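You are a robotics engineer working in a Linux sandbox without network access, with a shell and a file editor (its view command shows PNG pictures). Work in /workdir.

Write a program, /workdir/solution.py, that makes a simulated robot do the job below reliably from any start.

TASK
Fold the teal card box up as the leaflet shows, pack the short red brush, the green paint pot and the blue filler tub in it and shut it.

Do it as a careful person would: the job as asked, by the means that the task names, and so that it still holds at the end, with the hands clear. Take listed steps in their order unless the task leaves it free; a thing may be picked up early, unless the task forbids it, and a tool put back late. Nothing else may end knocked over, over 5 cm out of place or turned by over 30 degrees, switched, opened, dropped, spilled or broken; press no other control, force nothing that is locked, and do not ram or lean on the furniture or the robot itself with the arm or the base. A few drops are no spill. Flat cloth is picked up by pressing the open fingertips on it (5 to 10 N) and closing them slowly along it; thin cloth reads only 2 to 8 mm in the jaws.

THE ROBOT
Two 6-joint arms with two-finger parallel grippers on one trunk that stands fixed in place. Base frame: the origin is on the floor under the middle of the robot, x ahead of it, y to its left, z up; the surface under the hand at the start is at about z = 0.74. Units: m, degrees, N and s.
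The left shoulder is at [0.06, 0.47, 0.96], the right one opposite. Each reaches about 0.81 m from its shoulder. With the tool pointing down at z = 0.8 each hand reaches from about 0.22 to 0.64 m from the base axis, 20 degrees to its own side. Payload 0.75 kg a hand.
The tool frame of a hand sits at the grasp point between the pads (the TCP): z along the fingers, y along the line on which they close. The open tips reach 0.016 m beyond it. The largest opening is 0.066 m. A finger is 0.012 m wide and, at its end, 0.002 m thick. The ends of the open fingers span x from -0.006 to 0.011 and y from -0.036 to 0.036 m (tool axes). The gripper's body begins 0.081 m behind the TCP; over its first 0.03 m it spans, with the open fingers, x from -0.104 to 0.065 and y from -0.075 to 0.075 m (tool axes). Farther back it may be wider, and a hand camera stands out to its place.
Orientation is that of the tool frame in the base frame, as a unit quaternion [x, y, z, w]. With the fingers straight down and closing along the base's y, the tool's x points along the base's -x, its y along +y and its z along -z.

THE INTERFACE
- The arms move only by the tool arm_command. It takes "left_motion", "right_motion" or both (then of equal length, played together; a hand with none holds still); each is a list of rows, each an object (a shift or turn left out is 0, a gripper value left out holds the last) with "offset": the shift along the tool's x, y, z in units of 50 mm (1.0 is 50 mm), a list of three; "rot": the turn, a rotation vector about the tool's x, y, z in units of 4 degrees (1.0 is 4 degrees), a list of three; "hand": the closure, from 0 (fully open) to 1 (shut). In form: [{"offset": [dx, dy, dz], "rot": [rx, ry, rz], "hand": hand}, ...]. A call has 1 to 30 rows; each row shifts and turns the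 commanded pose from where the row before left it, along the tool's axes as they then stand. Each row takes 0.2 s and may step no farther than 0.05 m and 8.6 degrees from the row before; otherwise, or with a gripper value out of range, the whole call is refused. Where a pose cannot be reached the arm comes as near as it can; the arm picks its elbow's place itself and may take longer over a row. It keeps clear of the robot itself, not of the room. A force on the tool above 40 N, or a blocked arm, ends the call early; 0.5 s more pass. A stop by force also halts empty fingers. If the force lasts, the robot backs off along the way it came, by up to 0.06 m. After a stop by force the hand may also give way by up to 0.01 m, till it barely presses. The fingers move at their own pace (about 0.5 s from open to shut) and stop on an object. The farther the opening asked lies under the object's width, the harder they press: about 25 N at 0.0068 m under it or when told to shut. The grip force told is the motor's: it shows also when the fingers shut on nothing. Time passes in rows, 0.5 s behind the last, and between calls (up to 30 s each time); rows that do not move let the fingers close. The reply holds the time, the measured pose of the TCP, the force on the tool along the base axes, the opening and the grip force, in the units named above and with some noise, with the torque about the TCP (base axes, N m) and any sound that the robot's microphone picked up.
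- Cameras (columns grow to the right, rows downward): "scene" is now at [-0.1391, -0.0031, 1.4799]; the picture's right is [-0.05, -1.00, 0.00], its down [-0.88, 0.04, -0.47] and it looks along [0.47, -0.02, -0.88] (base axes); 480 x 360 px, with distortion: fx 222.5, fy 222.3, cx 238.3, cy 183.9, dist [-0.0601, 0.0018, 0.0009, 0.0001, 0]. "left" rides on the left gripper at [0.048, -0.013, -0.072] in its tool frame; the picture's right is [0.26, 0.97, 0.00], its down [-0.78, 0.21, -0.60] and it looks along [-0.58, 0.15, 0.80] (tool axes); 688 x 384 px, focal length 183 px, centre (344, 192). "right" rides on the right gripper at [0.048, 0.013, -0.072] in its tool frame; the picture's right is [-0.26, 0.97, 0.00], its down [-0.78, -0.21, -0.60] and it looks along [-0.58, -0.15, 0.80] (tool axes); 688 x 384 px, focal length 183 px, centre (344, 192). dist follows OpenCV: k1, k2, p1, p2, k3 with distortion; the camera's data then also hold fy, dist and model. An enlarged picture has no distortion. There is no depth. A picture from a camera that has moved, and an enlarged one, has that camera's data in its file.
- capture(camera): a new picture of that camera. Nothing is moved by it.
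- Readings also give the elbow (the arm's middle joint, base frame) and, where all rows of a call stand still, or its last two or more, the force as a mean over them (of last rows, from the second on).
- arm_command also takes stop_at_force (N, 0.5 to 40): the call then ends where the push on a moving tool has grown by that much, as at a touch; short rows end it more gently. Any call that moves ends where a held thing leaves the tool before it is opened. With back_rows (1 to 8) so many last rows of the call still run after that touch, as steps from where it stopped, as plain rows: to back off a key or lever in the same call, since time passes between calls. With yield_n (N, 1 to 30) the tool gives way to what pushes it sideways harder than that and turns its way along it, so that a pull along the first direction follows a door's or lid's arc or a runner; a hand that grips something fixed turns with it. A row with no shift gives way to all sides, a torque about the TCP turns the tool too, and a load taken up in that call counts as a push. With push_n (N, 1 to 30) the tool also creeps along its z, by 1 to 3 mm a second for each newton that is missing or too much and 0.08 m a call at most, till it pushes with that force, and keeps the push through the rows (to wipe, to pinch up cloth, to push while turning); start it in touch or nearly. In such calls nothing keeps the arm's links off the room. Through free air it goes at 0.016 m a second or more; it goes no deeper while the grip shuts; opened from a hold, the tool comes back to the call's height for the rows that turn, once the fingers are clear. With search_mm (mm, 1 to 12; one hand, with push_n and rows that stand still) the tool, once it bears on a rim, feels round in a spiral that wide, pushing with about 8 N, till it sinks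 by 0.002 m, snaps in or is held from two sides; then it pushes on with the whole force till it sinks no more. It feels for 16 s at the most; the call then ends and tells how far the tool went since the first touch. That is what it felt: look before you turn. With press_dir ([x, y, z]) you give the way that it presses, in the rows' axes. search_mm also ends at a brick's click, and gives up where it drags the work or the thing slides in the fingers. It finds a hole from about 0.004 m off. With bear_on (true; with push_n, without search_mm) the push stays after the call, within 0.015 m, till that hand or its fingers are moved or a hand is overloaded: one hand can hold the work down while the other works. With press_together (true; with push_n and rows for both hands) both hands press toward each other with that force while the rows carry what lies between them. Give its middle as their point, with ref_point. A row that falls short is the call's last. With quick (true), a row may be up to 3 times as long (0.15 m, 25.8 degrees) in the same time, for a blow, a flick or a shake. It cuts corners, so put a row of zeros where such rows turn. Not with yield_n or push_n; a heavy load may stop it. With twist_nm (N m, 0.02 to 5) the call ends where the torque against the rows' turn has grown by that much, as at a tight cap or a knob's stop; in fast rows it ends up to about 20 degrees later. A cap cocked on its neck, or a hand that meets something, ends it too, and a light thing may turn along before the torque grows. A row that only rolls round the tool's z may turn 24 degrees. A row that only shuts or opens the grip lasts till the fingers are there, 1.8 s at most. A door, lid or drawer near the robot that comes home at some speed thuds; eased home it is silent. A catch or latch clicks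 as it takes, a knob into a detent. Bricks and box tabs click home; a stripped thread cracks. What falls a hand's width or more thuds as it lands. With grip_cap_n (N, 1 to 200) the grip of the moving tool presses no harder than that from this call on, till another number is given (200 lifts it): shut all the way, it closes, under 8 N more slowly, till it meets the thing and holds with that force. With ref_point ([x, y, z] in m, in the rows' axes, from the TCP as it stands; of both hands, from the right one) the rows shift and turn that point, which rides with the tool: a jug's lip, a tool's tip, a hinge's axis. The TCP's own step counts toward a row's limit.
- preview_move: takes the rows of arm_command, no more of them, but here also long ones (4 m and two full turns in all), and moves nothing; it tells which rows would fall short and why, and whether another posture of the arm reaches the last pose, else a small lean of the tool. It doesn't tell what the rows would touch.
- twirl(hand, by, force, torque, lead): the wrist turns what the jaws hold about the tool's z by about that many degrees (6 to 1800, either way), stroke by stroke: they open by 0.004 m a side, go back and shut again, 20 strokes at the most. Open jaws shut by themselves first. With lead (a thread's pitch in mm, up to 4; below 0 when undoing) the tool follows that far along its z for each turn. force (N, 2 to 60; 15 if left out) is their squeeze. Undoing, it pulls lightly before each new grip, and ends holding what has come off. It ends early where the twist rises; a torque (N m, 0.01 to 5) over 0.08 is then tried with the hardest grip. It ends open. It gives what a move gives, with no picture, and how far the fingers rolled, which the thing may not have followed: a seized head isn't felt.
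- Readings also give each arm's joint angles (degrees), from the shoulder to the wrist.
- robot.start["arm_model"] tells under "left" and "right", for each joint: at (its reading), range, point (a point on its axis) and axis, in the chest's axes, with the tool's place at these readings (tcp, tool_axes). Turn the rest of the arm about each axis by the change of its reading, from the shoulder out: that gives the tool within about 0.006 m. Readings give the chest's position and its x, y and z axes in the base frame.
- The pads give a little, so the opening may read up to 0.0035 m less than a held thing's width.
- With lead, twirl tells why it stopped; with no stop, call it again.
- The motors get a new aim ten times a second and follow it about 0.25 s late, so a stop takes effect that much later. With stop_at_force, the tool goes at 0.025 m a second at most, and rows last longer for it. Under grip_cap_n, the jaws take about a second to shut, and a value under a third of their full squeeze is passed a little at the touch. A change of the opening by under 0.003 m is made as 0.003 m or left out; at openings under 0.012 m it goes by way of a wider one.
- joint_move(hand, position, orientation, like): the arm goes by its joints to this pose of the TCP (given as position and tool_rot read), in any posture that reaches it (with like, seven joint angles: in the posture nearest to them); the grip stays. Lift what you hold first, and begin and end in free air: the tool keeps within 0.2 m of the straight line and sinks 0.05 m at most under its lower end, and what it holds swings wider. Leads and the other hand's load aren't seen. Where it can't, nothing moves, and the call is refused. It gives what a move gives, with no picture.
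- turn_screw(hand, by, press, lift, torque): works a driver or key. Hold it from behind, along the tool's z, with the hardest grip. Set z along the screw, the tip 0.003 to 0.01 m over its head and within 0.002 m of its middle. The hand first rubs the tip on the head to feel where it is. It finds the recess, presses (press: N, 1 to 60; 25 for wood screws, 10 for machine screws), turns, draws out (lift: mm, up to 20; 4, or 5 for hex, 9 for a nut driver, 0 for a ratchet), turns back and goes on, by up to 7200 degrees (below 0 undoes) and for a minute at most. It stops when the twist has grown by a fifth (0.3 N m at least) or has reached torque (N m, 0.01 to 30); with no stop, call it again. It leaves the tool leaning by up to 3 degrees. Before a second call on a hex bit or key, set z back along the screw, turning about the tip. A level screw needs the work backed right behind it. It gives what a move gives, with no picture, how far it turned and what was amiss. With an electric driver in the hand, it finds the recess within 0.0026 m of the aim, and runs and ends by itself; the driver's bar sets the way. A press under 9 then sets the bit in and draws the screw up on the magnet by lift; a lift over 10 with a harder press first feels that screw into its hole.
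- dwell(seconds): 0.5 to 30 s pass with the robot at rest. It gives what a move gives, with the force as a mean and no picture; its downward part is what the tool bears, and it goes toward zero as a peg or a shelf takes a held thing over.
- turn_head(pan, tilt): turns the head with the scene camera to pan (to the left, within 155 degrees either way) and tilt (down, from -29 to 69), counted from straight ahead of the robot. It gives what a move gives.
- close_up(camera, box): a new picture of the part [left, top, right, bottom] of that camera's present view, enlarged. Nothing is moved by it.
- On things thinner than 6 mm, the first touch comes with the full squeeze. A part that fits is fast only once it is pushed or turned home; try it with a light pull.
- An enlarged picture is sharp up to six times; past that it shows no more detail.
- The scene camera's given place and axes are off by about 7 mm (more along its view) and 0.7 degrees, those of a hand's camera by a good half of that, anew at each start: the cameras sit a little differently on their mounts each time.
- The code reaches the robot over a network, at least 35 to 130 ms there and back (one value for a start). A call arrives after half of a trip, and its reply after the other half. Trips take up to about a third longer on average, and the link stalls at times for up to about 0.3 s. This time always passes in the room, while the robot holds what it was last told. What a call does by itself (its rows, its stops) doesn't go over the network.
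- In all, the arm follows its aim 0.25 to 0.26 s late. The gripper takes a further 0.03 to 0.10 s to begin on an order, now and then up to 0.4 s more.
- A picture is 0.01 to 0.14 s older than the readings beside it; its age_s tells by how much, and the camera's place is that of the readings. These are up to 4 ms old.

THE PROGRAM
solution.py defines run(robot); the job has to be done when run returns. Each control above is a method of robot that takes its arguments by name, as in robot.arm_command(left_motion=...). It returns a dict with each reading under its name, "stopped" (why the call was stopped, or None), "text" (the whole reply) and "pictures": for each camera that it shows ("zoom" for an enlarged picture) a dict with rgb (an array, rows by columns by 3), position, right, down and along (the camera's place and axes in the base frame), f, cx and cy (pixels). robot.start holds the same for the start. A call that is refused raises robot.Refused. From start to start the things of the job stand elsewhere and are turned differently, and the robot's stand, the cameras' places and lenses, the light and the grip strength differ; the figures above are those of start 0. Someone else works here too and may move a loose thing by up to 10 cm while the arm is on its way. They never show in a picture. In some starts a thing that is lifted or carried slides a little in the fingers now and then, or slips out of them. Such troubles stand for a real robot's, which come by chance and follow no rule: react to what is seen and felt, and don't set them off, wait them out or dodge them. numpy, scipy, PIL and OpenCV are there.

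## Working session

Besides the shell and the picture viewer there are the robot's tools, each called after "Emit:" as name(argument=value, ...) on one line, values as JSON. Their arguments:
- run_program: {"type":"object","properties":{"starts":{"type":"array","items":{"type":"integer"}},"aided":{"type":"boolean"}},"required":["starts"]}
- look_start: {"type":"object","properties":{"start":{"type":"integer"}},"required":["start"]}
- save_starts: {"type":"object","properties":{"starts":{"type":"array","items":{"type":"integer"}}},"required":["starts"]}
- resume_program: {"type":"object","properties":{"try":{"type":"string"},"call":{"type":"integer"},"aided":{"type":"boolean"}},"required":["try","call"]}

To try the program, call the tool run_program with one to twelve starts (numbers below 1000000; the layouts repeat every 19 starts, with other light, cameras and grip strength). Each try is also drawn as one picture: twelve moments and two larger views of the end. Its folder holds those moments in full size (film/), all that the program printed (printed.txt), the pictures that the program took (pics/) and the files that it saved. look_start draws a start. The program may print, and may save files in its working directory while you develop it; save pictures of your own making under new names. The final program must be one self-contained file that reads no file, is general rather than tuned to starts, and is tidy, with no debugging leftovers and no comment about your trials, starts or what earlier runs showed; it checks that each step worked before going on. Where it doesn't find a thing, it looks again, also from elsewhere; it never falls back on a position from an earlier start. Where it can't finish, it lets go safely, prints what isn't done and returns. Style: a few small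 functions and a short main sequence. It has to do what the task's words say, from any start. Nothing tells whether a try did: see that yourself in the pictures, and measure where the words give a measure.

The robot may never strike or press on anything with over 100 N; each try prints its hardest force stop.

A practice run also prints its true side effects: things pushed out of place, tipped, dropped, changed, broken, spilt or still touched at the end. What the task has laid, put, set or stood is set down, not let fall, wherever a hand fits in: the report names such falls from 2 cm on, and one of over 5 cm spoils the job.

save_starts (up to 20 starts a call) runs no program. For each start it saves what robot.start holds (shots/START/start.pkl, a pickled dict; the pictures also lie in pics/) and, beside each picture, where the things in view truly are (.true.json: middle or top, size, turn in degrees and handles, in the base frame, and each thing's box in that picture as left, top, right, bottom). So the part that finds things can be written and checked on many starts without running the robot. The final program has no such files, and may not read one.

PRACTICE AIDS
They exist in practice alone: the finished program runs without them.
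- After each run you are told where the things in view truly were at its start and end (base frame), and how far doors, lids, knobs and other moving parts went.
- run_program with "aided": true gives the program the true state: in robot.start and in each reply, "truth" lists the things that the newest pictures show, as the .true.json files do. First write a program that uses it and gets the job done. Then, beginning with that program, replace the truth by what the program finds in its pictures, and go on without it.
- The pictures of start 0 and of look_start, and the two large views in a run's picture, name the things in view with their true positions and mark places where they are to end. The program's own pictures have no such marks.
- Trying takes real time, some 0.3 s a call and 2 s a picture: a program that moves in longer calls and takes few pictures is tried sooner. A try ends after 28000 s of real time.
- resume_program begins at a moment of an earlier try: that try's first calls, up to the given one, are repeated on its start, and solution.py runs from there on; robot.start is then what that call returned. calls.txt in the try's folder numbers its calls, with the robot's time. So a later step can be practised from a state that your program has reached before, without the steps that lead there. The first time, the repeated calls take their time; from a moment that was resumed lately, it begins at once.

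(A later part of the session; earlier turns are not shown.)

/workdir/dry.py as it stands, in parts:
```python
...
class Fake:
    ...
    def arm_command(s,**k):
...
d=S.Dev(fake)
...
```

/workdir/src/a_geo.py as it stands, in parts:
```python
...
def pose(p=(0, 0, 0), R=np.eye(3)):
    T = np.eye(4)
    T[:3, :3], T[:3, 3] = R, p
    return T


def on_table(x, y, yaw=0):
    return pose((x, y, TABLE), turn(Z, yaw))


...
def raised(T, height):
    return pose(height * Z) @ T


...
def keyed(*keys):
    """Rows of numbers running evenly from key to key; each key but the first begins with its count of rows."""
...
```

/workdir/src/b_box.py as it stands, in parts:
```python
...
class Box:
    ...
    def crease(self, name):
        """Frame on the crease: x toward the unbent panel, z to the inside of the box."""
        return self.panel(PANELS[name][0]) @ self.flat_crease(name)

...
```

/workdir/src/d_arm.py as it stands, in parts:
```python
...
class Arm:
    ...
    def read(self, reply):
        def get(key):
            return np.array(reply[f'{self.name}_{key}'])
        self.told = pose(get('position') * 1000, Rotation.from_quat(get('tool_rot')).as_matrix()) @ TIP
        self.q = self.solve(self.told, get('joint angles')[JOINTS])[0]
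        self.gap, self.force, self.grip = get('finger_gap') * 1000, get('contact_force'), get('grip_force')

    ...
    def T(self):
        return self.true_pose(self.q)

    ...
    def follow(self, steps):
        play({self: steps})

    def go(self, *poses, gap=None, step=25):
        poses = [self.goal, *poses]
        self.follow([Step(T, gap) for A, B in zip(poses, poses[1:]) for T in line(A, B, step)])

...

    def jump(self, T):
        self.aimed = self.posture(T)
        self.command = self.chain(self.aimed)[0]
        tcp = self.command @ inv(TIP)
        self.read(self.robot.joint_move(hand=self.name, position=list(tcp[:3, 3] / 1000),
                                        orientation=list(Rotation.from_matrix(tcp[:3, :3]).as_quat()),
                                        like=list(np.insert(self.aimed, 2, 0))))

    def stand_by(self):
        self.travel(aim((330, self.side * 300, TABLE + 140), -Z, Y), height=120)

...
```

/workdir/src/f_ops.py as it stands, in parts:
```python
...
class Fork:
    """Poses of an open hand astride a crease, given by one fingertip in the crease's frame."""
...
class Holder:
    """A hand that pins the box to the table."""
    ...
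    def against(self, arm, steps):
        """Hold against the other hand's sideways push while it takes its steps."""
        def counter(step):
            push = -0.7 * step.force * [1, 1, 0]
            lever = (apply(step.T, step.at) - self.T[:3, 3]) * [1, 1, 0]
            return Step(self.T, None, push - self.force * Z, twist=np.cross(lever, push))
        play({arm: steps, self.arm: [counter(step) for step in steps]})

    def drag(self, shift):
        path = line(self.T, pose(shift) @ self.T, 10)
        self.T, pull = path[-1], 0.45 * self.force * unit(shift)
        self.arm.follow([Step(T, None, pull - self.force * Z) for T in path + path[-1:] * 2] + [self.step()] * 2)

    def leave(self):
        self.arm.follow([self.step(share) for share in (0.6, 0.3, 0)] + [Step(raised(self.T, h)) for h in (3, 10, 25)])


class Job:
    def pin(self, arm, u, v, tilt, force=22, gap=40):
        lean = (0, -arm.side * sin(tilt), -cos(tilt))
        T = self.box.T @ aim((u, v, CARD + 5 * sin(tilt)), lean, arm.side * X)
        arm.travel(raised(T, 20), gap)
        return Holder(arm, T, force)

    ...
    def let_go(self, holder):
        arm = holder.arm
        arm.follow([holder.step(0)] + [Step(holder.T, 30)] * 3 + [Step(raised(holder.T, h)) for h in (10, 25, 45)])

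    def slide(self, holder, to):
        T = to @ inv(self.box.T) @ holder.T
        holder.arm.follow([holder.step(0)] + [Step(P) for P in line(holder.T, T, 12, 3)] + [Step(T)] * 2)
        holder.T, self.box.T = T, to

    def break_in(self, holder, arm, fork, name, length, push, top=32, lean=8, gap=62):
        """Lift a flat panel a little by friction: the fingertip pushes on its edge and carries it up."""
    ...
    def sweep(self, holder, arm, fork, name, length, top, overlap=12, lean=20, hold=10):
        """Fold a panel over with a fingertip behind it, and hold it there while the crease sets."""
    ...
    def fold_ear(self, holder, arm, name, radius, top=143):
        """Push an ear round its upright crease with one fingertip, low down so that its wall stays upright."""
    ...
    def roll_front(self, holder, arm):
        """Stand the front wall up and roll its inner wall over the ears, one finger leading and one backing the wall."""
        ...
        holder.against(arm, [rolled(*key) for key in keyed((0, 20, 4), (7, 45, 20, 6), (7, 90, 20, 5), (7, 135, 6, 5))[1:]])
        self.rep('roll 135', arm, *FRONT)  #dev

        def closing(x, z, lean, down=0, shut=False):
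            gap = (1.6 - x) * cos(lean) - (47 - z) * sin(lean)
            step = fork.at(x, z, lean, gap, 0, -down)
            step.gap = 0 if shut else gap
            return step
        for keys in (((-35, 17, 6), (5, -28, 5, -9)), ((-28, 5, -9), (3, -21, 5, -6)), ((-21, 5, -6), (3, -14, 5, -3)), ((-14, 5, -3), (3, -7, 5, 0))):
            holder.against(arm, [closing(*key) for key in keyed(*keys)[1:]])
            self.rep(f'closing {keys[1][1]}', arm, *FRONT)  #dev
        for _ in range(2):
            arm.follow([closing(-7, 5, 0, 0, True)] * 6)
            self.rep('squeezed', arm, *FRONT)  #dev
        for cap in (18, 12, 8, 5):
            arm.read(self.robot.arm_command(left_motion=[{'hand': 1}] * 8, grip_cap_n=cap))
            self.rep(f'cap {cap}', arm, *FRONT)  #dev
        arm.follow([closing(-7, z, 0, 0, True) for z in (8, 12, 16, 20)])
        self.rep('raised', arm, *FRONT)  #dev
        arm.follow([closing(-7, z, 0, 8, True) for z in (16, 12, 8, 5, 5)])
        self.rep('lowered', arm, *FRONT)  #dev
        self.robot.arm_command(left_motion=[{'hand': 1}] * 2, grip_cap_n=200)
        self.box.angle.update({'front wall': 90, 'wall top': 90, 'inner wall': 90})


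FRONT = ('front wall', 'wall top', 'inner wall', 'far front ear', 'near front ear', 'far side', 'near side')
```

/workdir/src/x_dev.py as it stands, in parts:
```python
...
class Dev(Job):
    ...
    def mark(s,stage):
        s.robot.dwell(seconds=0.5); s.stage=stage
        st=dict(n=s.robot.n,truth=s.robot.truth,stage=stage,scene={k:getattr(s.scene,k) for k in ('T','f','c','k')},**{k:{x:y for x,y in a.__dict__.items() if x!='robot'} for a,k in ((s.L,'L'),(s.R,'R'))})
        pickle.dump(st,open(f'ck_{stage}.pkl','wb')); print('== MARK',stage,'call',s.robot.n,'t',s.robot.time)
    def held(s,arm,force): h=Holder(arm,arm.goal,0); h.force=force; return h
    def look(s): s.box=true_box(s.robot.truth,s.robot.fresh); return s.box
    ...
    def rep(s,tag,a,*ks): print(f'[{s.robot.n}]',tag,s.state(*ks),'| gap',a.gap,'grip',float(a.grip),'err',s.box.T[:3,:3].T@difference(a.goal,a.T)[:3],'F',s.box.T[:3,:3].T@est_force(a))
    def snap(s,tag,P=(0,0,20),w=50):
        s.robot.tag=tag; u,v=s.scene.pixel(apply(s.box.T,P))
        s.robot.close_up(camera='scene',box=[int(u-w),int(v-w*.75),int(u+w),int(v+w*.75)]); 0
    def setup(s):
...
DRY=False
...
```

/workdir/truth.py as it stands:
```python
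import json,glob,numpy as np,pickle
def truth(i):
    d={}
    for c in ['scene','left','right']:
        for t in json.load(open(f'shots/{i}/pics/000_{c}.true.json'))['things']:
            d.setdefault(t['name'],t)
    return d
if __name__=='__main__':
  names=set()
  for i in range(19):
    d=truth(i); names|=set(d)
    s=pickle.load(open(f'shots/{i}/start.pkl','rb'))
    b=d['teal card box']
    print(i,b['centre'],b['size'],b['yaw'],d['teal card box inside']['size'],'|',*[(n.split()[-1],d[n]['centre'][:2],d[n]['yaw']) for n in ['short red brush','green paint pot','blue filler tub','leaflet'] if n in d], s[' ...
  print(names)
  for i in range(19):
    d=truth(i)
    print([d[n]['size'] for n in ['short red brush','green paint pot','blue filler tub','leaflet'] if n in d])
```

Emit:
resume_program(try="029_start0", call=145, aided=true)

```text
start 0: the program ran to its end; ended at 395 s after 26 calls; force stops 0; side effects: none; picture: runs/031_start0/film.png
truly, at the start (base frame, m): teal card box middle [0.324, -0.05, 0.741], turned -160.0 degrees; short red brush middle [0.38, 0.311, 0.748], turned -38.0 degrees; teal card box inside top [0.325, -0.051, 0.743], turned -160.0 degrees; green paint pot middle [0.413, 0.16, 0.757], turned 0.0 degrees; blue filler tub middle [0.491, 0.271, 0.754], turned 42.0 degrees; teal card box left front ear middle [0.388, 0.093, 0.742], turned to -0.0 degrees (shut 90.0, open 0.0); teal card box inner wall middle [0.269, 0.101, 0.742], turned to -0.0 degrees (shut 90.0, open 0.0); teal card box wall top middle [0.278, 0.077, 0.742], turned to -0.0 degrees (shut 90.0, open 0.0); teal card box right side middle [0.222, -0.087, 0.741], turned to 0.0 degrees (shut 90.0, open 0.0); leaflet middle [0.644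, 0.089, 0.873], turned -90.0 degrees; teal card box front wall middle [0.287, 0.053, 0.742], turned to 0.0 degrees (shut 90.0, open 0.0); teal card box back wall middle [0.362, -0.152, 0.741], turned to 0.0 degrees (shut 90.0, open 0.0); teal card box right front ear middle [0.183, 0.018, 0.742], turned to 0.0 degrees (shut 90.0, open 0.0); teal card box right back ear middle [0.259, -0.189, 0.741], turned to 0.0 degrees (shut 90.0, open 0.0); teal card box left side middle [0.427, -0.012, 0.741], turned to 0.0 degrees (shut 90.0, open 0.0); teal card box left back ear middle [0.464, -0.114, 0.742], turned to 0.0 degrees (shut 90.0, open 0.0)
truly, at the end (base frame, m): teal card box middle [0.356, -0.025, 0.741], turned 179.0 degrees; short red brush middle [0.38, 0.311, 0.748], turned -38.0 degrees; teal card box inside top [0.356, -0.026, 0.743], turned 179.0 degrees; green paint pot middle [0.289, 0.228, 0.757], turned 0.0 degrees; blue filler tub middle [0.491, 0.271, 0.754], turned 42.0 degrees; teal card box wall top middle [0.357, 0.059, 0.787], turned to 80.9 degrees (shut 90.0, open 0.0); teal card box inner wall middle [0.357, 0.055, 0.765], turned to 98.1 degrees (shut 90.0, open 0.0); teal card box front wall middle [0.357, 0.062, 0.764], turned to 89.4 degrees (shut 90.0, open 0.0); teal card box left front ear middle [0.415, 0.058, 0.764], turned to 89.6 degrees (shut 90.0, open 0.0); teal card box right front ear middle [0.299, 0.06, 0.764], turned to 89.6 degrees (shut 90.0, open 0.0); teal card box left side middle [0.442, -0.026, 0.764], turned to 90.0 degrees (shut 90.0, open 0.0); teal card box right side middle [0.269, -0.023, 0.764], turned to 90.0 degrees (shut 90.0, open 0.0); teal card box lid flap middle [0.35, -0.337, 0.742], turned to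 0.1 degrees (shut 90.0, open 0.0); teal card box lid middle [0.352, -0.238, 0.742], turned to -0.2 degrees (shut 90.0, open 0.0); teal card box right lid wing middle [0.253, -0.239, 0.742], turned to 0.2 degrees (shut 90.0, open 0.0); teal card box left lid wing middle [0.451, -0.243, 0.742], turned to 0.2 degrees (shut 90.0, open 0.0)
truly, parts that move: teal card box left front ear turns from 90 (shut) to 0 (open) degrees: -0 at the start, -0 to 89.6 on the way, 89.6 at the end; teal card box inner wall turns from 90 (shut) to 0 (open) degrees: -0 at the start, -0 to 109.3 on the way, 98.1 at the end; teal card box wall top turns from 90 (shut) to 0 (open) degrees: -0 at the start, -0 to 97.8 on the way, 80.9 at the end; teal card box right side turns from 90 (shut) to 0 (open) degrees: 0 at the start, 0 to 90 on the way, 90 at the end; teal card box front wall turns from 90 (shut) to 0 (open) degrees: 0 at the start, 0 to 89.9 on the way, 89.4 at the end; teal card box back wall turns from 90 (shut) to 0 (open) degrees: 0 at the start, 0 to 1.4 on the way, 0.2 at the end; teal card box right front ear turns from 90 (shut) to 0 (open) degrees: 0 at the start, 0 to 89.6 on the way, 89.6 at the end; teal card box right back ear turns from 90 (shut) to 0 (open) degrees: 0 at the start, -39.7 to 0 on the way, -39.7 at the end
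```

```bash
cd /workdir && ./o | cut -c1-200
```

```text
[147] upright box [355.5 -25.3  -0.1] [-0.  -0.  -1.2] F=88 T=4 I=3 fS=88 fF=89 fB=-41 nS=90 nF=90 nB=-40 | gap 59.6 grip 0.2 err [-0.1 -1.   0.6] F [ 0.4 -2.9  0.8]
[149] roll 135 box [355.5 -25.3  -0.1] [-0.1 -0.  -1.2] F=88 T=98 I=32 fS=90 fF=90 nS=90 nF=90 | gap 34.9 grip 1.2 err [-0.6  0.6  2.3] F [ 0.9 -0.6 -4.9]
[150] closing -28 box [355.6 -25.5  -0.1] [-0.1  0.  -1.2] F=89 T=98 I=51 fS=90 fF=90 nS=90 nF=90 | gap 34.4 grip 0.8 err [ 2.1 -2.4  4.9] F [-3.4  4.1  2.1]
STOPPED 151 stopped in row 3 (left hand): the held thing left the tool; the commanded pose is now the measured one
TEXT 151 stopped in row 3 (left hand): the held thing left the tool; the commanded pose is now the measured one
[152] closing -21 box [355.9 -24.8  -0.1] [ 0.   0.  -1.3] F=89 T=96 I=60 fS=90 fF=90 nS=90 nF=90 | gap 26.8 grip 1.5 err [ 1.9 -1.5  4.8] F [-1.4  2.   2.3]
[153] closing -14 box [355.9 -24.9  -0.1] [-0.1  0.  -1.3] F=88 T=87 I=76 fS=90 fF=90 nS=90 nF=90 | gap 20.7 grip 10.7 err [ 1.7 -2.3  6.5] F [  3.8  -4.5 -10.9]
[154] closing -7 box [355.9 -24.9  -0. ] [-0.   0.  -1.3] F=89 T=72 I=100 fS=90 fF=90 nS=90 nF=90 | gap 13.1 grip 13.9 err [ 1.6 -1.7  7.8] F [-0.2  0.7 -1.2]
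[155] squeezed box [356.  -24.9  -0. ] [-0.   0.  -1.3] F=90 T=71 I=109 fS=90 fF=90 nS=90 nF=90 | gap 8.3 grip 24.2 err [1.7 0.3 7.7] F [ 1.9 -2.4 -4.5]
[156] squeezed box [356. -25.  -0.] [-0.   0.  -1.3] F=90 T=71 I=109 fS=90 fF=90 nS=90 nF=90 | gap 8.3 grip 24.8 err [1.7 0.3 7.7] F [ 1.9 -2.4 -4.5]
[157] cap 18 box [356.  -25.1  -0. ] [-0.1  0.  -1.3] F=90 T=71 I=109 fS=90 fF=90 nS=90 nF=90 | gap 8.5 grip 15.7 err [1.8 0.4 7.7] F [ 1.1 -1.7 -3.3]
[158] cap 12 box [356.  -25.1  -0. ] [-0.1  0.  -1.3] F=90 T=71 I=109 fS=90 fF=90 nS=90 nF=90 | gap 8.6 grip 13.0 err [1.8 0.3 7.7] F [ 0.4 -0.6 -1.4]
[159] cap 8 box [356.  -25.1  -0. ] [-0.1  0.  -1.3] F=90 T=71 I=109 fS=90 fF=90 nS=90 nF=90 | gap 8.8 grip 8.0 err [1.9 0.3 7.7] F [ 0.4 -0.6 -1.5]
[160] cap 5 box [356.  -25.1  -0. ] [-0.   0.  -1.3] F=90 T=71 I=109 fS=90 fF=90 nS=90 nF=90 | gap 9.0 grip 5.2 err [1.9 0.3 7.7] F [ 0.4 -0.6 -1.5]
[161] raised box [355.6 -24.7   1.7] [ 1.2 -0.  -0.9] F=90 T=71 I=109 fS=90 fF=90 nS=90 nF=90 | gap 9.2 grip 5.2 err [ 1.   0.3 -3.6] F [-0.4  1.   2.1]
TEXT 162 heard: click, click
[162] lowered box [355.5 -24.7  -0.1] [-0.1  0.  -1. ] F=90 T=81 I=99 fS=90 fF=90 nS=90 nF=90 | gap 9.4 grip 6.2 err [0.5 1.  0.9] F [ 0.5  0.1 -6.8]
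[165] open box [355.5 -24.7  -0.1] [-0.1  0.  -1. ] F=89 T=81 I=98 fS=90 fF=90 fB=-41 nS=90 nF=90 nB=-40 | gap 29.2 grip 0.2 err [-0.3  6.3 -2.2] F [ 4.1 -5.8 -3.3]
[168] free box [355.6 -24.7  -0. ] [-0.1  0.  -1. ] F=89 T=81 I=98 fS=90 fF=90 fB=-41 nS=90 nF=90 nB=-40 | gap 60.3 grip 0.1 err [ 1.6  2.7 -0.8] F [-0.5  0.8  3.9]
[168] free box [355.6 -24.7  -0. ] [-0.1  0.  -1. ] F=89 T=81 I=98 fS=90 fF=90 fB=-41 nS=90 nF=90 nB=-40 | gap 40.0 grip 0.1 err [-0.1 -2.3 -2.8] F [-4.1 -5.1  7.4]
== MARK rolled call 171 t 395.5
```

```bash
cd /workdir && python3 - <<'E'
s=open('src/f_ops.py').read()
a=s.index("        for keys in (((-35, 17, 6)"); b=s.index("        self.box.angle.update({'front wall': 90")
s=s[:a]+'''        holder.against(arm, [closing(*key) for key in keyed((-35, 17, 6), (5, -28, 9, -9), (8, -7, 11, 0))[1:]]
                       + [closing(-7, 11, 0, 0, True)] * 3)
        self.rep('squeezed', arm, *FRONT)  #dev
        arm.cap(CAP)
        self.rep('capped', arm, *FRONT)  #dev
        for keys in (((11, 0), (3, 7, CAP)), ((7, CAP), (3, 3, 2 * CAP)), ((3, 2 * CAP), (3, 3, 2 * CAP))):
            arm.follow([closing(-7, z, 0, down, True) for z, down in keyed(*keys)[1:]])
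            self.rep('lowered', arm, *FRONT)  #dev
        arm.follow([closing(-7, 7, 0, 0, True)] * 2)
        arm.cap(200)
'''+s[b:]
s=s.replace("FRONT = (","CAP = 10\nFRONT = (")
open('src/f_ops.py','w').write(s)
s=open('src/d_arm.py').read()
s=s.replace("    def jump(self, T):","""    def cap(self, newtons):
        self.read(self.robot.arm_command(**{f'{self.name}_motion': [{'hand': 1}] * 3}, grip_cap_n=newtons))

    def jump(self, T):""")
open('src/d_arm.py','w').write(s)
E
cat > exp/f10.py <<'E'
def experiment(d):
    L,R=d.L,d.R
    h=d.held(R,20)
    d.roll_front(h,L); d.snap('sq',(0,70,20)); h.leave(); R.jump(R.goal); d.rep('free',R)
    if d.look().angle['wall top']<78: return
    g=Holder(L,L.goal,8)
    for n in ('far back ear','near back ear'): d.look(); d.fold_ear(g,R,n,40)
    d.look(); d.slide(g,on_table(340,85)); d.let_go(g); L.jump(L.goal); R.stand_by(); d.snap('ears'); d.rep('slid',L); d.mark('backears')
E
./mk f10 029 front
```

```text
029_start0 call 145
```

Emit:
resume_program(try="029_start0", call=145, aided=true)

```text
start 0: the program ran to its end; ended at 375 s after 15 calls; force stops 0; side effects: kit box is still touched; kit box front is still touched; kit box inner is still touched; picture: runs/032_start0/film.png
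truly, at the start (base frame, m): teal card box middle [0.324, -0.05, 0.741], turned -160.0 degrees; short red brush middle [0.38, 0.311, 0.748], turned -38.0 degrees; teal card box inside top [0.325, -0.051, 0.743], turned -160.0 degrees; green paint pot middle [0.413, 0.16, 0.757], turned 0.0 degrees; blue filler tub middle [0.491, 0.271, 0.754], turned 42.0 degrees; teal card box left front ear middle [0.388, 0.093, 0.742], turned to -0.0 degrees (shut 90.0, open 0.0); teal card box inner wall middle [0.269, 0.101, 0.742], turned to -0.0 degrees (shut 90.0, open 0.0); teal card box wall top middle [0.278, 0.077, 0.742], turned to -0.0 degrees (shut 90.0, open 0.0); teal card box right side middle [0.222, -0.087, 0.741], turned to 0.0 degrees (shut 90.0, open 0.0); leaflet middle [0.644, 0.089, 0.873], turned -90.0 degrees; teal card box front wall middle [0.287, 0.053, 0.742], turned to 0.0 degrees (shut 90.0, open 0.0); teal card box back wall middle [0.362, -0.152, 0.741], turned to 0.0 degrees (shut 90.0, open 0.0); teal card box right front ear middle [0.183, 0.018, 0.742], turned to 0.0 degrees (shut 90.0, open 0.0); teal card box right back ear middle [0.259, -0.189, 0.741], turned to 0.0 degrees (shut 90.0, open 0.0); teal card box left side middle [0.427, -0.012, 0.741], turned to 0.0 degrees (shut 90.0, open 0.0); teal card box left back ear middle [0.464, -0.114, 0.742], turned to 0.0 degrees (shut 90.0, open 0.0)
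truly, at the end (base frame, m): teal card box middle [0.355, -0.023, 0.744], turned 179.0 degrees; short red brush middle [0.38, 0.311, 0.748], turned -38.0 degrees; teal card box inside top [0.355, -0.025, 0.745], turned 179.0 degrees; green paint pot middle [0.289, 0.228, 0.757], turned 0.0 degrees; blue filler tub middle [0.491, 0.271, 0.754], turned 42.0 degrees; teal card box front wall middle [0.356, 0.063, 0.768], turned to 89.9 degrees (shut 90.0, open 0.0); teal card box inner wall middle [0.356, 0.057, 0.77], turned to 109.0 degrees (shut 90.0, open 0.0); teal card box wall top middle [0.356, 0.059, 0.791], turned to 71.2 degrees (shut 90.0, open 0.0); teal card box back wall middle [0.353, -0.132, 0.742], turned to 0.7 degrees (shut 90.0, open 0.0); teal card box left front ear middle [0.414, 0.059, 0.767], turned to 89.6 degrees (shut 90.0, open 0.0); teal card box right front ear middle [0.298, 0.061, 0.768], turned to 89.6 degrees (shut 90.0, open 0.0); teal card box left back ear middle [0.456, -0.127, 0.764], turned to -41.4 degrees (shut 90.0, open 0.0); teal card box right back ear middle [0.25, -0.125, 0.765], turned to -39.7 degrees (shut 90.0, open 0.0); teal card box left side middle [0.441, -0.025, 0.766], turned to 90.0 degrees (shut 90.0, open 0.0); teal card box right side middle [0.268, -0.022, 0.766], turned to 90.0 degrees (shut 90.0, open 0.0); teal card box lid middle [0.351, -0.236, 0.742], turned to 0.0 degrees (shut 90.0, open 0.0)
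truly, parts that move: teal card box left front ear turns from 90 (shut) to 0 (open) degrees: -0 at the start, -0 to 89.6 on the way, 89.6 at the end; teal card box inner wall turns from 90 (shut) to 0 (open) degrees: -0 at the start, -0 to 109.8 on the way, 109 at the end; teal card box wall top turns from 90 (shut) to 0 (open) degrees: -0 at the start, -0 to 97.7 on the way, 71.2 at the end; teal card box right side turns from 90 (shut) to 0 (open) degrees: 0 at the start, 0 to 90 on the way, 90 at the end; teal card box front wall turns from 90 (shut) to 0 (open) degrees: 0 at the start, 0 to 90 on the way, 89.9 at the end; teal card box back wall turns from 90 (shut) to 0 (open) degrees: 0 at the start, 0 to 1.2 on the way, 0.7 at the end; teal card box right front ear turns from 90 (shut) to 0 (open) degrees: 0 at the start, 0 to 89.6 on the way, 89.6 at the end; teal card box right back ear turns from 90 (shut) to 0 (open) degrees: 0 at the start, -39.7 to 0 on the way, -39.7 at the end
```

```bash
cd /workdir && ./o | cut -c1-200
```

```text
[147] upright box [355.5 -25.3  -0.1] [-0.1 -0.  -1.2] F=88 T=4 I=3 fS=88 fF=89 fB=-41 nS=90 nF=90 nB=-40 | gap 59.4 grip 0.2 err [-0.2 -1.2  0.8] F [ 1.7 -4.5 -1.7]
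STOPPED 149 stopped in row 21 (left hand): the held thing left the tool; the commanded pose is now the measured one
TEXT 149 stopped in row 21 (left hand): the held thing left the tool; the commanded pose is now the measured one
[150] roll 135 box [355.6 -25.3  -0.1] [-0.1  0.  -1.2] F=89 T=98 I=33 fS=90 fF=90 nS=90 nF=90 | gap 34.9 grip 2.1 err [-0.5  0.4  1.1] F [ 1.7 -2.2 -6.9]
[151] squeezed box [355.7 -25.5  -0.1] [-0.1  0.  -1.2] F=89 T=75 I=96 fS=90 fF=90 nS=90 nF=90 | gap 13.9 grip 19.0 err [ 1.6 -2.5  6.2] F [ 0.1  0.3 -2.9]
[152] capped box [355.7 -25.5  -0.1] [-0.1  0.  -1.2] F=89 T=74 I=96 fS=90 fF=90 nS=90 nF=90 | gap 13.9 grip 10.7 err [ 1.6 -2.4  6.2] F [ 0.1  0.4 -2.6]
[153] lowered box [355.7 -25.5  -0.1] [-0.1  0.  -1.2] F=89 T=74 I=96 fS=90 fF=90 nS=90 nF=90 | gap 14.4 grip 11.7 err [ 1.8 -2.5  8.5] F [-1.8  3.4 -7.5]
[154] lowered box [355.7 -25.5  -0.1] [-0.1 -0.  -1.2] F=89 T=74 I=97 fS=90 fF=90 nS=90 nF=90 | gap 15.8 grip 9.7 err [-0.3 -3.4 -0.5] F [-5.4  9.5 -6.4]
[155] lowered box [355.7 -25.5  -0.1] [-0.1 -0.  -1.2] F=89 T=74 I=97 fS=90 fF=90 nS=90 nF=90 | gap 15.7 grip 9.7 err [-0.4 -3.4 -0.6] F [-5.5  9.6 -6.1]
[160] free box [354.5 -23.2   2.1] [ 0.9  0.2 -0.9] F=90 T=71 I=109 fS=90 fF=90 fB=-41 nS=90 nF=90 nB=-40 | gap 40.0 grip 0.0 err [-0.9 -2.2 -3.4] F [-0.1  1.7 -7.7]
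```

```bash
cd /workdir && python3 - <<'E'
s=open('src/f_ops.py').read()
a=s.index("        holder.against(arm, [closing(*key) for key in keyed((-35, 17, 6)"); b=s.index("        self.box.angle.update({'front wall': 90")
s=s[:a]+'''        holder.against(arm, [closing(*key) for key in keyed((-35, 17, 6, 5), (5, -29, 6, -11, 6), (2, -27, 6, -11, 6))[1:]])
        self.rep('low', arm, *FRONT)  #dev
        holder.against(arm, [closing(*key) for key in keyed((-27, 6, -11, 6), (4, -17, 6, -7, 4), (4, -7, 6, 2, 4))[1:]]
                       + [closing(-7, 6, 2, 4, True)] * 3)
        self.rep('squeezed', arm, *FRONT)  #dev
        for _ in range(3):
            if arm.gap > 9.5:
                arm.follow([closing(-7, 6, 4, 4, True)] * 8)
                self.rep('squeezed', arm, *FRONT)  #dev
        for a, b in ((0, -5), (-5, -10), (-10, -15), (-15, -20), (-20, 0)):
            arm.follow([closing(-7, 6, lean, 12, True) for lean in np.linspace(a, b, 4)])
            self.rep(f'lean {b}', arm, *FRONT)  #dev
'''+s[b:]
s=s.replace("CAP = 10\n","")
open('src/f_ops.py','w').write(s)
E
./mk f10 029 front
```

```text
029_start0 call 145
```

Emit:
resume_program(try="029_start0", call=145, aided=true)

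```text
start 0: the program ran to its end; ended at 429 s after 36 calls; force stops 0; side effects: none; picture: runs/033_start0/film.png
truly, at the start (base frame, m): teal card box middle [0.324, -0.05, 0.741], turned -160.0 degrees; short red brush middle [0.38, 0.311, 0.748], turned -38.0 degrees; teal card box inside top [0.325, -0.051, 0.743], turned -160.0 degrees; green paint pot middle [0.413, 0.16, 0.757], turned 0.0 degrees; blue filler tub middle [0.491, 0.271, 0.754], turned 42.0 degrees; teal card box left front ear middle [0.388, 0.093, 0.742], turned to -0.0 degrees (shut 90.0, open 0.0); teal card box inner wall middle [0.269, 0.101, 0.742], turned to -0.0 degrees (shut 90.0, open 0.0); teal card box wall top middle [0.278, 0.077, 0.742], turned to -0.0 degrees (shut 90.0, open 0.0); teal card box right side middle [0.222, -0.087, 0.741], turned to 0.0 degrees (shut 90.0, open 0.0); leaflet middle [0.644, 0.089, 0.873], turned -90.0 degrees; teal card box front wall middle [0.287, 0.053, 0.742], turned to 0.0 degrees (shut 90.0, open 0.0); teal card box back wall middle [0.362, -0.152, 0.741], turned to 0.0 degrees (shut 90.0, open 0.0); teal card box right front ear middle [0.183, 0.018, 0.742], turned to 0.0 degrees (shut 90.0, open 0.0); teal card box right back ear middle [0.259, -0.189, 0.741], turned to 0.0 degrees (shut 90.0, open 0.0); teal card box left side middle [0.427, -0.012, 0.741], turned to 0.0 degrees (shut 90.0, open 0.0); teal card box left back ear middle [0.464, -0.114, 0.742], turned to 0.0 degrees (shut 90.0, open 0.0)
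truly, at the end (base frame, m): teal card box middle [0.339, 0.08, 0.742], turned 180.0 degrees; short red brush middle [0.38, 0.311, 0.748], turned -38.0 degrees; teal card box inside top [0.339, 0.078, 0.743], turned 180.0 degrees; green paint pot middle [0.289, 0.228, 0.757], turned 0.0 degrees; blue filler tub middle [0.491, 0.271, 0.754], turned 42.0 degrees; teal card box wall top middle [0.34, 0.163, 0.787], turned to 79.6 degrees (shut 90.0, open 0.0); teal card box inner wall middle [0.34, 0.16, 0.766], turned to 99.3 degrees (shut 90.0, open 0.0); teal card box front wall middle [0.34, 0.167, 0.764], turned to 89.5 degrees (shut 90.0, open 0.0); teal card box right front ear middle [0.282, 0.164, 0.764], turned to 89.6 degrees (shut 90.0, open 0.0); teal card box left front ear middle [0.398, 0.163, 0.764], turned to 89.6 degrees (shut 90.0, open 0.0); teal card box right side middle [0.253, 0.08, 0.764], turned to 90.0 degrees (shut 90.0, open 0.0); teal card box left side middle [0.426, 0.079, 0.764], turned to 90.0 degrees (shut 90.0, open 0.0); teal card box lid flap middle [0.337, -0.233, 0.742], turned to 0.1 degrees (shut 90.0, open 0.0); teal card box right back ear middle [0.278, -0.003, 0.764], turned to 90.1 degrees (shut 90.0, open 0.0); teal card box left back ear middle [0.4, -0.005, 0.764], turned to 88.2 degrees (shut 90.0, open 0.0); teal card box back wall middle [0.339, -0.029, 0.742], turned to -0.2 degrees (shut 90.0, open 0.0)
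truly, parts that move: teal card box left front ear turns from 90 (shut) to 0 (open) degrees: -0 at the start, -0 to 90 on the way, 89.6 at the end; teal card box inner wall turns from 90 (shut) to 0 (open) degrees: -0 at the start, -0 to 109.5 on the way, 99.3 at the end; teal card box wall top turns from 90 (shut) to 0 (open) degrees: -0 at the start, -0 to 97.6 on the way, 79.6 at the end; teal card box right side turns from 90 (shut) to 0 (open) degrees: 0 at the start, 0 to 90.1 on the way, 90 at the end; teal card box front wall turns from 90 (shut) to 0 (open) degrees: 0 at the start, 0 to 90.6 on the way, 89.5 at the end; teal card box back wall turns from 90 (shut) to 0 (open) degrees: 0 at the start, -0.7 to 0.3 on the way, -0.2 at the end; teal card box right front ear turns from 90 (shut) to 0 (open) degrees: 0 at the start, 0 to 90 on the way, 89.6 at the end; teal card box right back ear turns from 90 (shut) to 0 (open) degrees: 0 at the start, -39.7 to 152.3 on the way, 90.1 at the end
```

```bash
cd /workdir && ./o | cut -c1-200
```

```text
[147] upright box [355.5 -25.3  -0.1] [-0.1 -0.  -1.2] F=88 T=4 I=3 fS=88 fF=89 fB=-41 nS=90 nF=90 nB=-40 | gap 59.4 grip 0.2 err [-0.2 -1.2  0.8] F [ 1.7 -4.5 -1.7]
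STOPPED 149 stopped in row 21 (left hand): the held thing left the tool; the commanded pose is now the measured one
TEXT 149 stopped in row 21 (left hand): the held thing left the tool; the commanded pose is now the measured one
[150] roll 135 box [355.5 -25.3  -0.1] [-0.1 -0.  -1.2] F=89 T=98 I=34 fS=90 fF=90 nS=90 nF=90 | gap 34.4 grip 2.6 err [-0.6  0.7  1.5] F [ 0.9 -1.4 -5. ]
[151] low box [355.4 -25.1   0. ] [-0.   0.  -1.1] F=88 T=97 I=48 fS=90 fF=90 nS=90 nF=90 | gap 36.9 grip 5.2 err [-3.  -1.8 -2.7] F [-2.2  4.2  0.7]
[152] squeezed box [355.4 -25.1  -0. ] [-0.1  0.  -1.1] F=90 T=71 I=110 fS=90 fF=90 nS=90 nF=90 | gap 8.5 grip 18.6 err [-2.7  0.8 -0.9] F [ 1.9 -2.3 -6.1]
[153] lean -5 box [355.4 -25.1  -0. ] [-0.1  0.  -1.1] F=90 T=79 I=102 fS=90 fF=90 nS=90 nF=90 | gap 8.8 grip 19.4 err [-2.8 -1.  -2.3] F [  0.8   0.2 -11.7]
TEXT 154 heard: click, click
[154] lean -10 box [355.4 -25.2  -0.1] [-0.1 -0.  -1.1] F=91 T=80 I=101 fS=90 fF=90 nS=90 nF=90 | gap 10.4 grip 23.2 err [-2.9 -1.8 -3.5] F [-1.5  3.8 -2. ]
[155] lean -15 box [355.5 -25.2  -0. ] [-0.  -0.  -1.1] F=91 T=80 I=101 fS=90 fF=90 nS=90 nF=90 | gap 13.9 grip 25.2 err [-3.  -1.7 -3.9] F [-1.1  3.  -1.8]
[156] lean -20 box [355.5 -25.3  -0. ] [-0.  -0.  -1.1] F=91 T=80 I=101 fS=90 fF=90 nS=90 nF=90 | gap 17.3 grip 24.8 err [-3.1 -1.6 -4.1] F [-2.7  4.4  3.9]
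[157] lean 0 box [355.5 -25.3  -0. ] [-0.1 -0.  -1.1] F=90 T=80 I=101 fS=90 fF=90 nS=90 nF=90 | gap 8.3 grip 23.6 err [-2.6  0.3 -2.8] F [-1.1  2.1 -7. ]
[160] free box [355.4 -25.2   0. ] [-0.1  0.  -1.1] F=90 T=80 I=101 fS=90 fF=90 fB=-41 nS=90 nF=90 nB=-40 | gap 40.0 grip 0.0 err [-2.1 -3.8 -5.4] F [ 3.1  6.4 -9.5]
[163] 40 box [355.5 -23.7  -0.1] [-0.1 -0.  -1.1] fS=90 fB=43 | gap 44.5 grip 1.3 err [-0.8  1.7 -0.3] F [-3.3 -2.7  3.6]
[164] top box [356.2 -23.1  -0.1] [ 0.   0.  -1.2] fS=90 fB=150 | gap 23.6 grip 0.1 err [ 1.9 -0.4  1.5] F [ 2.3  3.  -3.8]
[166] held box [356.5 -22.6  -0.1] [ 0.   0.  -0.9] fS=90 fB=149 | gap 23.6 grip 0.1 err [ 1.9 -0.4  1.5] F [ 2.3  3.  -3.8]
[168] rest box [356.5 -22.4  -0.1] [ 0.  -0.1 -0.9] fS=90 fB=88 | gap 23.6 grip 0.0 err [ 1.1 -0.2  0.5] F [ 1.1  1.8 -0.9]
[170] 40 box [357.2 -21.8   0.2] [-0.2  0.  -0.6] nS=90 nB=40 | gap 44.1 grip 0.3 err [ 0.8 -0.   1.3] F [ 1.   0.9 -2.6]
[171] top box [358.2 -21.1  -0.1] [ 0.  -0.  -0.6] nS=90 nB=152 | gap 23.0 grip 0.0 err [-1.1  1.   0. ] F [-0.6  1.5  0.3]
[173] held box [357.8 -21.1  -0.1] [ 0.   0.  -0.7] nS=90 nB=152 | gap 23.0 grip 0.0 err [-1.1  1.   0. ] F [-0.6  1.5  0.3]
[175] rest box [357.8 -21.   -0.1] [ 0.   0.  -0.7] nS=90 nB=90 | gap 23.2 grip 0.1 err [-0.2 -1.1 -0.1] F [-3.6 -4.4  6.9]
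[180] slid box [339.4  79.7   0.2] [-0.2 -0.  -0.4] F=90 T=80 I=99 fS=90 fF=90 fB=88 nS=90 nF=90 nB=90 | gap 30.2 grip 0.0 err [-1.5  0.7 -2.6] F [  1.5  -1.1 -15.4]
== MARK backears call 181 t 429.1
```

```bash
cd /workdir && cat > exp/f11.py <<'E'
def wing(d,h,name,tilt):
    R=d.R
    fork=lambda tilt:Fork(d.look().crease(name)@pose((0,-50*(1 if 'far' in name else -1),0)),-Y,tilt)
    d.break_in(h,R,fork(8),name,36.7,15)
    d.sweep(h,R,fork(tilt),name,36.7,150,10); R.go(raised(R.goal,40))
def experiment(d):
    L,R=d.L,d.R
    if DRY: d.setup(); d.box.T=on_table(340,80,0); d.box.angle.update({n:90 for n in d.box.angle if 'side' in n or 'ear ' in n[4:] or n.endswith('ear') or n in FRONT})
    d.look(); h=d.pin(L,0,-198,31,gap=58); d.rep('pinned',L); wing(d,h,"far wing",16); R.stand_by()
    h.force=12; h.drag(on_table(372,85)[:3,3]-d.look().T[:3,3]); h.leave(); d.rep('dragged',L)
    if DRY: d.box.T=on_table(372,85)
    d.look(); h=d.pin(L,13,-198,31,gap=58); wing(d,h,'near wing',8); h.leave(); R.stand_by(); d.rep('wings',L); d.snap('wings',(0,-200,20)); d.mark('wings')
    d.look(); h=d.pin(L,13,-178,30,gap=58); fork=Fork(d.look().crease('flap'),-X)
    d.break_in(h,R,fork,'flap',36.5,15); d.sweep(h,R,fork,'flap',36.5,158,10); R.go(raised(R.goal,40)); h.leave(); R.stand_by(); d.snap('flap',(0,-200,20)); d.mark('flap')
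E
./mk f11 && ./dry.py 0 | cut -c1-200 | tail -n +5; ./mk f11 033 backears
```

```text
  !! right travel:375/break_in:558/wing:788 hands=26 q [ 33.  39.  87.  13.  58. -64.]
  !! right break_in:559/wing:788 hands=29 q [ 33.  42.  87.  14.  55. -65.]
  !! left break_in:560/wing:788 hands=28 q [ 60.  58.  58.  25.  39. -46.]
  !! left break_in:564/wing:788 hands=28 q [ 60.  58.  58.  25.  39. -46.]
  !! left break_in:567/wing:788 hands=29 q [ 60.  58.  58.  25.  39. -46.]
  !! left get_under:574/sweep:579/wing:789 platform=12 q [ 56.  64.  48.  24.  45. -48.]
  !! left sweep:583/wing:789 hands=28 J5=17 q [ 56.  64.  48.  24.  45. -48.]
  !! left sweep:586/wing:789 hands=29 J5=17 q [ 56.  64.  48.  24.  45. -48.]
  !! left sweep:591/wing:789 hands=29 J5=17 q [ 56.  64.  48.  24.  45. -48.]
== mark wings t 147.5
  !! left __init__:504/pin:531 body-box=10near back ear q [ 55.  60.  55.  25.  43. -51.]
  !! left break_in:560 body-box=10near back ear q [ 55.  60.  55.  25.  43. -51.]
  !! left break_in:564 body-box=10near back ear q [ 55.  60.  55.  25.  43. -51.]
  !! left break_in:567 body-box=10near back ear q [ 55.  60.  55.  25.  43. -51.]
  !! left get_under:574/sweep:579 body-box=10near back ear q [ 55.  60.  55.  25.  43. -51.]
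  !! left sweep:583 hands=20 body-box=10near back ear q [ 55.  60.  55.  25.  43. -51.]
  !! left sweep:586 hands=23 body-box=10near back ear q [ 55.  60.  55.  25.  43. -51.]
  !! left sweep:591 hands=23 body-box=10near back ear q [ 55.  60.  55.  25.  43. -51.]
  !! left leave:523 body-box=10near back ear q [ 55.  57.  55.  24.  45. -49.]
== mark flap t 192.6
 time 193
033_start0 call 181
```

Emit:
resume_program(try="033_start0", call=181, aided=true)

```text
start 0: the program ran to its end; ended at 577 s after 56 calls; force stops 0; side effects: none; picture: runs/034_start0/film.png
truly, at the start (base frame, m): teal card box middle [0.324, -0.05, 0.741], turned -160.0 degrees; short red brush middle [0.38, 0.311, 0.748], turned -38.0 degrees; teal card box inside top [0.325, -0.051, 0.743], turned -160.0 degrees; green paint pot middle [0.413, 0.16, 0.757], turned 0.0 degrees; blue filler tub middle [0.491, 0.271, 0.754], turned 42.0 degrees; teal card box left front ear middle [0.388, 0.093, 0.742], turned to -0.0 degrees (shut 90.0, open 0.0); teal card box inner wall middle [0.269, 0.101, 0.742], turned to -0.0 degrees (shut 90.0, open 0.0); teal card box wall top middle [0.278, 0.077, 0.742], turned to -0.0 degrees (shut 90.0, open 0.0); teal card box right side middle [0.222, -0.087, 0.741], turned to 0.0 degrees (shut 90.0, open 0.0); leaflet middle [0.644, 0.089, 0.873], turned -90.0 degrees; teal card box front wall middle [0.287, 0.053, 0.742], turned to 0.0 degrees (shut 90.0, open 0.0); teal card box back wall middle [0.362, -0.152, 0.741], turned to 0.0 degrees (shut 90.0, open 0.0); teal card box right front ear middle [0.183, 0.018, 0.742], turned to 0.0 degrees (shut 90.0, open 0.0); teal card box right back ear middle [0.259, -0.189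, 0.741], turned to 0.0 degrees (shut 90.0, open 0.0); teal card box left side middle [0.427, -0.012, 0.741], turned to 0.0 degrees (shut 90.0, open 0.0); teal card box left back ear middle [0.464, -0.114, 0.742], turned to 0.0 degrees (shut 90.0, open 0.0)
truly, at the end (base frame, m): teal card box middle [0.363, 0.084, 0.742], turned -178.0 degrees; short red brush middle [0.38, 0.311, 0.748], turned -38.0 degrees; teal card box inside top [0.364, 0.082, 0.743], turned -178.0 degrees; green paint pot middle [0.289, 0.228, 0.757], turned 0.0 degrees; blue filler tub middle [0.491, 0.271, 0.754], turned 42.0 degrees; teal card box lid middle [0.371, -0.129, 0.741], turned to 0.0 degrees (shut 90.0, open 0.0); teal card box back wall middle [0.367, -0.025, 0.742], turned to -0.0 degrees (shut 90.0, open 0.0); teal card box left lid wing middle [0.452, -0.129, 0.759], turned to 93.7 degrees (shut 90.0, open 0.0); teal card box left back ear middle [0.427, 0.002, 0.764], turned to 88.0 degrees (shut 90.0, open 0.0); teal card box right lid wing middle [0.289, -0.135, 0.759], turned to 91.0 degrees (shut 90.0, open 0.0); teal card box right back ear middle [0.305, -0.001, 0.764], turned to 89.9 degrees (shut 90.0, open 0.0); teal card box lid flap middle [0.374, -0.209, 0.76], turned to 95.2 degrees (shut 90.0, open 0.0); teal card box left side middle [0.45, 0.087, 0.764], turned to 90.0 degrees (shut 90.0, open 0.0); teal card box right side middle [0.277, 0.081, 0.764], turned to 90.0 degrees (shut 90.0, open 0.0); teal card box inner wall middle [0.361, 0.164, 0.766], turned to 99.2 degrees (shut 90.0, open 0.0); teal card box wall top middle [0.361, 0.167, 0.787], turned to 79.8 degrees (shut 90.0, open 0.0)
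truly, parts that move: teal card box left front ear turns from 90 (shut) to 0 (open) degrees: -0 at the start, -0 to 90 on the way, 89.6 at the end; teal card box inner wall turns from 90 (shut) to 0 (open) degrees: -0 at the start, -0 to 109.5 on the way, 99.2 at the end; teal card box wall top turns from 90 (shut) to 0 (open) degrees: -0 at the start, -0 to 97.6 on the way, 79.8 at the end; teal card box right side turns from 90 (shut) to 0 (open) degrees: 0 at the start, 0 to 90.1 on the way, 90 at the end; teal card box front wall turns from 90 (shut) to 0 (open) degrees: 0 at the start, 0 to 90.6 on the way, 89.5 at the end; teal card box back wall turns from 90 (shut) to 0 (open) degrees: 0 at the start, -0.7 to 0.3 on the way, -0 at the end; teal card box right front ear turns from 90 (shut) to 0 (open) degrees: 0 at the start, 0 to 90 on the way, 89.6 at the end; teal card box right back ear turns from 90 (shut) to 0 (open) degrees: 0 at the start, -39.7 to 152.3 on the way, 89.9 at the end
```

```bash
cd /workdir && ./o | cut -c1-200
```

```text
[183] pinned box [339.4  78.9   0.2] [ 0.1 -0.1 -0.3] F=90? T=80 I=99 fS=90 fF=90? fB=88 nS=90 nF=90? nB=90 | gap 58.5 grip 0.6 err [-1.2 -0.7  1.1] F [ -1.9   4.5 -16.7]
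[186] touch box [339.4  78.9   0.2] [ 0.  -0.1 -0.3] fW=0 | gap 65.3 grip 7.7 err [-2.3  0.5  0.4] F [-17.4  -2.8   3. ]
[187] up box [341.8  77.8  -0.1] [ 0.   0.  -1.4] fW=22 | gap 65.2 grip 7.0 err [-2.3 -3.  -3. ] F [-14.   -0.1  -3.3]
[188] off box [342.1  77.7   0.2] [ 0.1  0.1 -1.5] fW=6 | gap 62.3 grip 0.0 err [ 0.4 -2.   1.1] F [-1.7 -0.8  3.7]
[190] under box [342.2  77.6   0.1] [ 0.1  0.  -1.6] fW=6 | gap 60.8 grip 3.8 err [ 2.1 -0.2  0.4] F [-8.2 -1.2  0.3]
[191] top 152 box [342.4  77.5   0.2] [ 0.1  0.1 -1.7] fW=157 | gap 24.5 grip 0.1 err [-0.3 -1.3 -1. ] F [-2.4  0.9 -5. ]
[192] top 152 box [342.4  77.5   0.2] [ 0.1  0.1 -1.7] fW=157 | gap 24.5 grip 0.0 err [-1.  -1.3 -1.8] F [-2.7  0.5 -3.9]
[194] held box [342.4  77.5   0.2] [ 0.1  0.1 -1.7] fW=157 | gap 24.5 grip 0.0 err [-1.  -1.3 -1.8] F [-2.7  0.5 -3.9]
[195] rest box [342.4  77.4   0.2] [ 0.1  0.  -1.7] fW=94 | gap 24.5 grip 0.0 err [ 0.8 -1.6  0.3] F [ 0.9  1.5 -0.9]
[199] dragged box [366.2  84.9   0.3] [ 0.1  0.  -0.6] F=90? T=80 I=99 fS=90 fF=90? fB=88 fW=94 nS=90 nF=90? nB=90 | gap 58.3 grip 0.0 err [ 1.1  1.9 -1. ] F [-0.7  0.9  0.1]
[204] touch box [366.3  83.9   0.2] [ 0.1  0.  -0.6] nW=0 | gap 65.2 grip 7.1 err [ 2.3 -0.3  0.1] F [16.9  5.5 -8.5]
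[205] up box [363.7  83.5   0.2] [ 0.1 -0.1  0.6] nW=23 | gap 63.9 grip 6.0 err [ 1.9 -2.8 -3.4] F [11.5 -0.2  2.3]
[206] off box [363.7  83.5   0.2] [ 0.1 -0.1  0.6] nW=6 | gap 61.6 grip 0.0 err [-0.4 -0.5 -1.4] F [-2.  -2.2  4.9]
[208] under box [363.7  83.5   0.2] [ 0.1 -0.1  0.6] nW=5 | gap 60.7 grip 4.0 err [-2.4 -0.2 -0.5] F [ 6.4  0.3 -1.5]
[209] top 147 box [362.4  85.1   0.2] [ 0.1 -0.1  1.8] nW=142 | gap 22.9 grip 0.1 err [-1.6  2.   1. ] F [ 6.1  0.7 -3.6]
[210] top 154 box [362.4  85.1   0.2] [ 0.  -0.   1.9] nW=151 | gap 23.2 grip 1.1 err [ 0.2  1.8 -0.2] F [-1.5 -3.7 -7.1]
[212] held box [362.2  85.1   0.2] [ 0.1 -0.1  1.9] nW=153 | gap 23.2 grip 1.1 err [ 0.2  1.8 -0.2] F [-1.5 -3.7 -7.1]
[213] rest box [362.1  85.1   0.2] [ 0.1 -0.   1.9] nW=91 | gap 22.9 grip 0.2 err [-0.2 -1.   1. ] F [  4.1   5.4 -11.2]
[216] wings box [362.2  85.4   0.3] [ 0.  -0.   1.9] F=90? T=80 I=99 fS=90 fF=90? fB=88 fW=94 nS=90 nF=90? nB=90 nW=91 | gap 58.3 grip 0.2 err [ 3.9  3.7 -2.2] F [-2.9  4.2  3.3]
== MARK wings call 218 t 531.9
[223] touch box [362.6  84.8   0.2] [0.  0.1 1.9] FL=1 | gap 65.9 grip 9.8 err [-0.4  2.3  0.2] F [  4.8  17.4 -11. ]
[224] up box [362.6  84.9   0.2] [0.  0.1 1.9] FL=28 | gap 65.0 grip 6.9 err [-0.2  0.7 -0.8] F [  2.5  13.7 -15.1]
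[225] off box [362.7  84.9   0.2] [ 0.1 -0.   1.9] FL=9 | gap 61.9 grip 0.0 err [-1.5 -0.6 -0.6] F [-1.5 -1.6  2.8]
[227] under box [362.7  84.8   0.2] [0.1 0.  1.9] FL=9 | gap 60.7 grip 4.2 err [-1.6 -1.7 -0.8] F [ 2.5  7.8 -6. ]
[228] top 160 box [362.7  84.8   0.2] [0.1 0.  1.9] FL=161 | gap 23.6 grip 0.0 err [-0.3  2.1 -0. ] F [-3.3 -1.7 -0.2]
[229] top 159 box [362.7  84.8   0.2] [0.1 0.  1.9] FL=161 | gap 23.6 grip 0.1 err [-0.7  1.6 -0.9] F [-3.  -1.3 -2. ]
[231] held box [362.8  84.7   0.2] [0.1 0.1 1.9] FL=160 | gap 23.6 grip 0.1 err [-0.7  1.6 -0.9] F [-3.  -1.3 -2. ]
[232] rest box [362.9  84.7   0.2] [0.1 0.  1.9] FL=96 | gap 23.8 grip 0.1 err [-1.3  0.4  0.5] F [-0.2 -0.7 -1.3]
== MARK flap call 237 t 577.4
```

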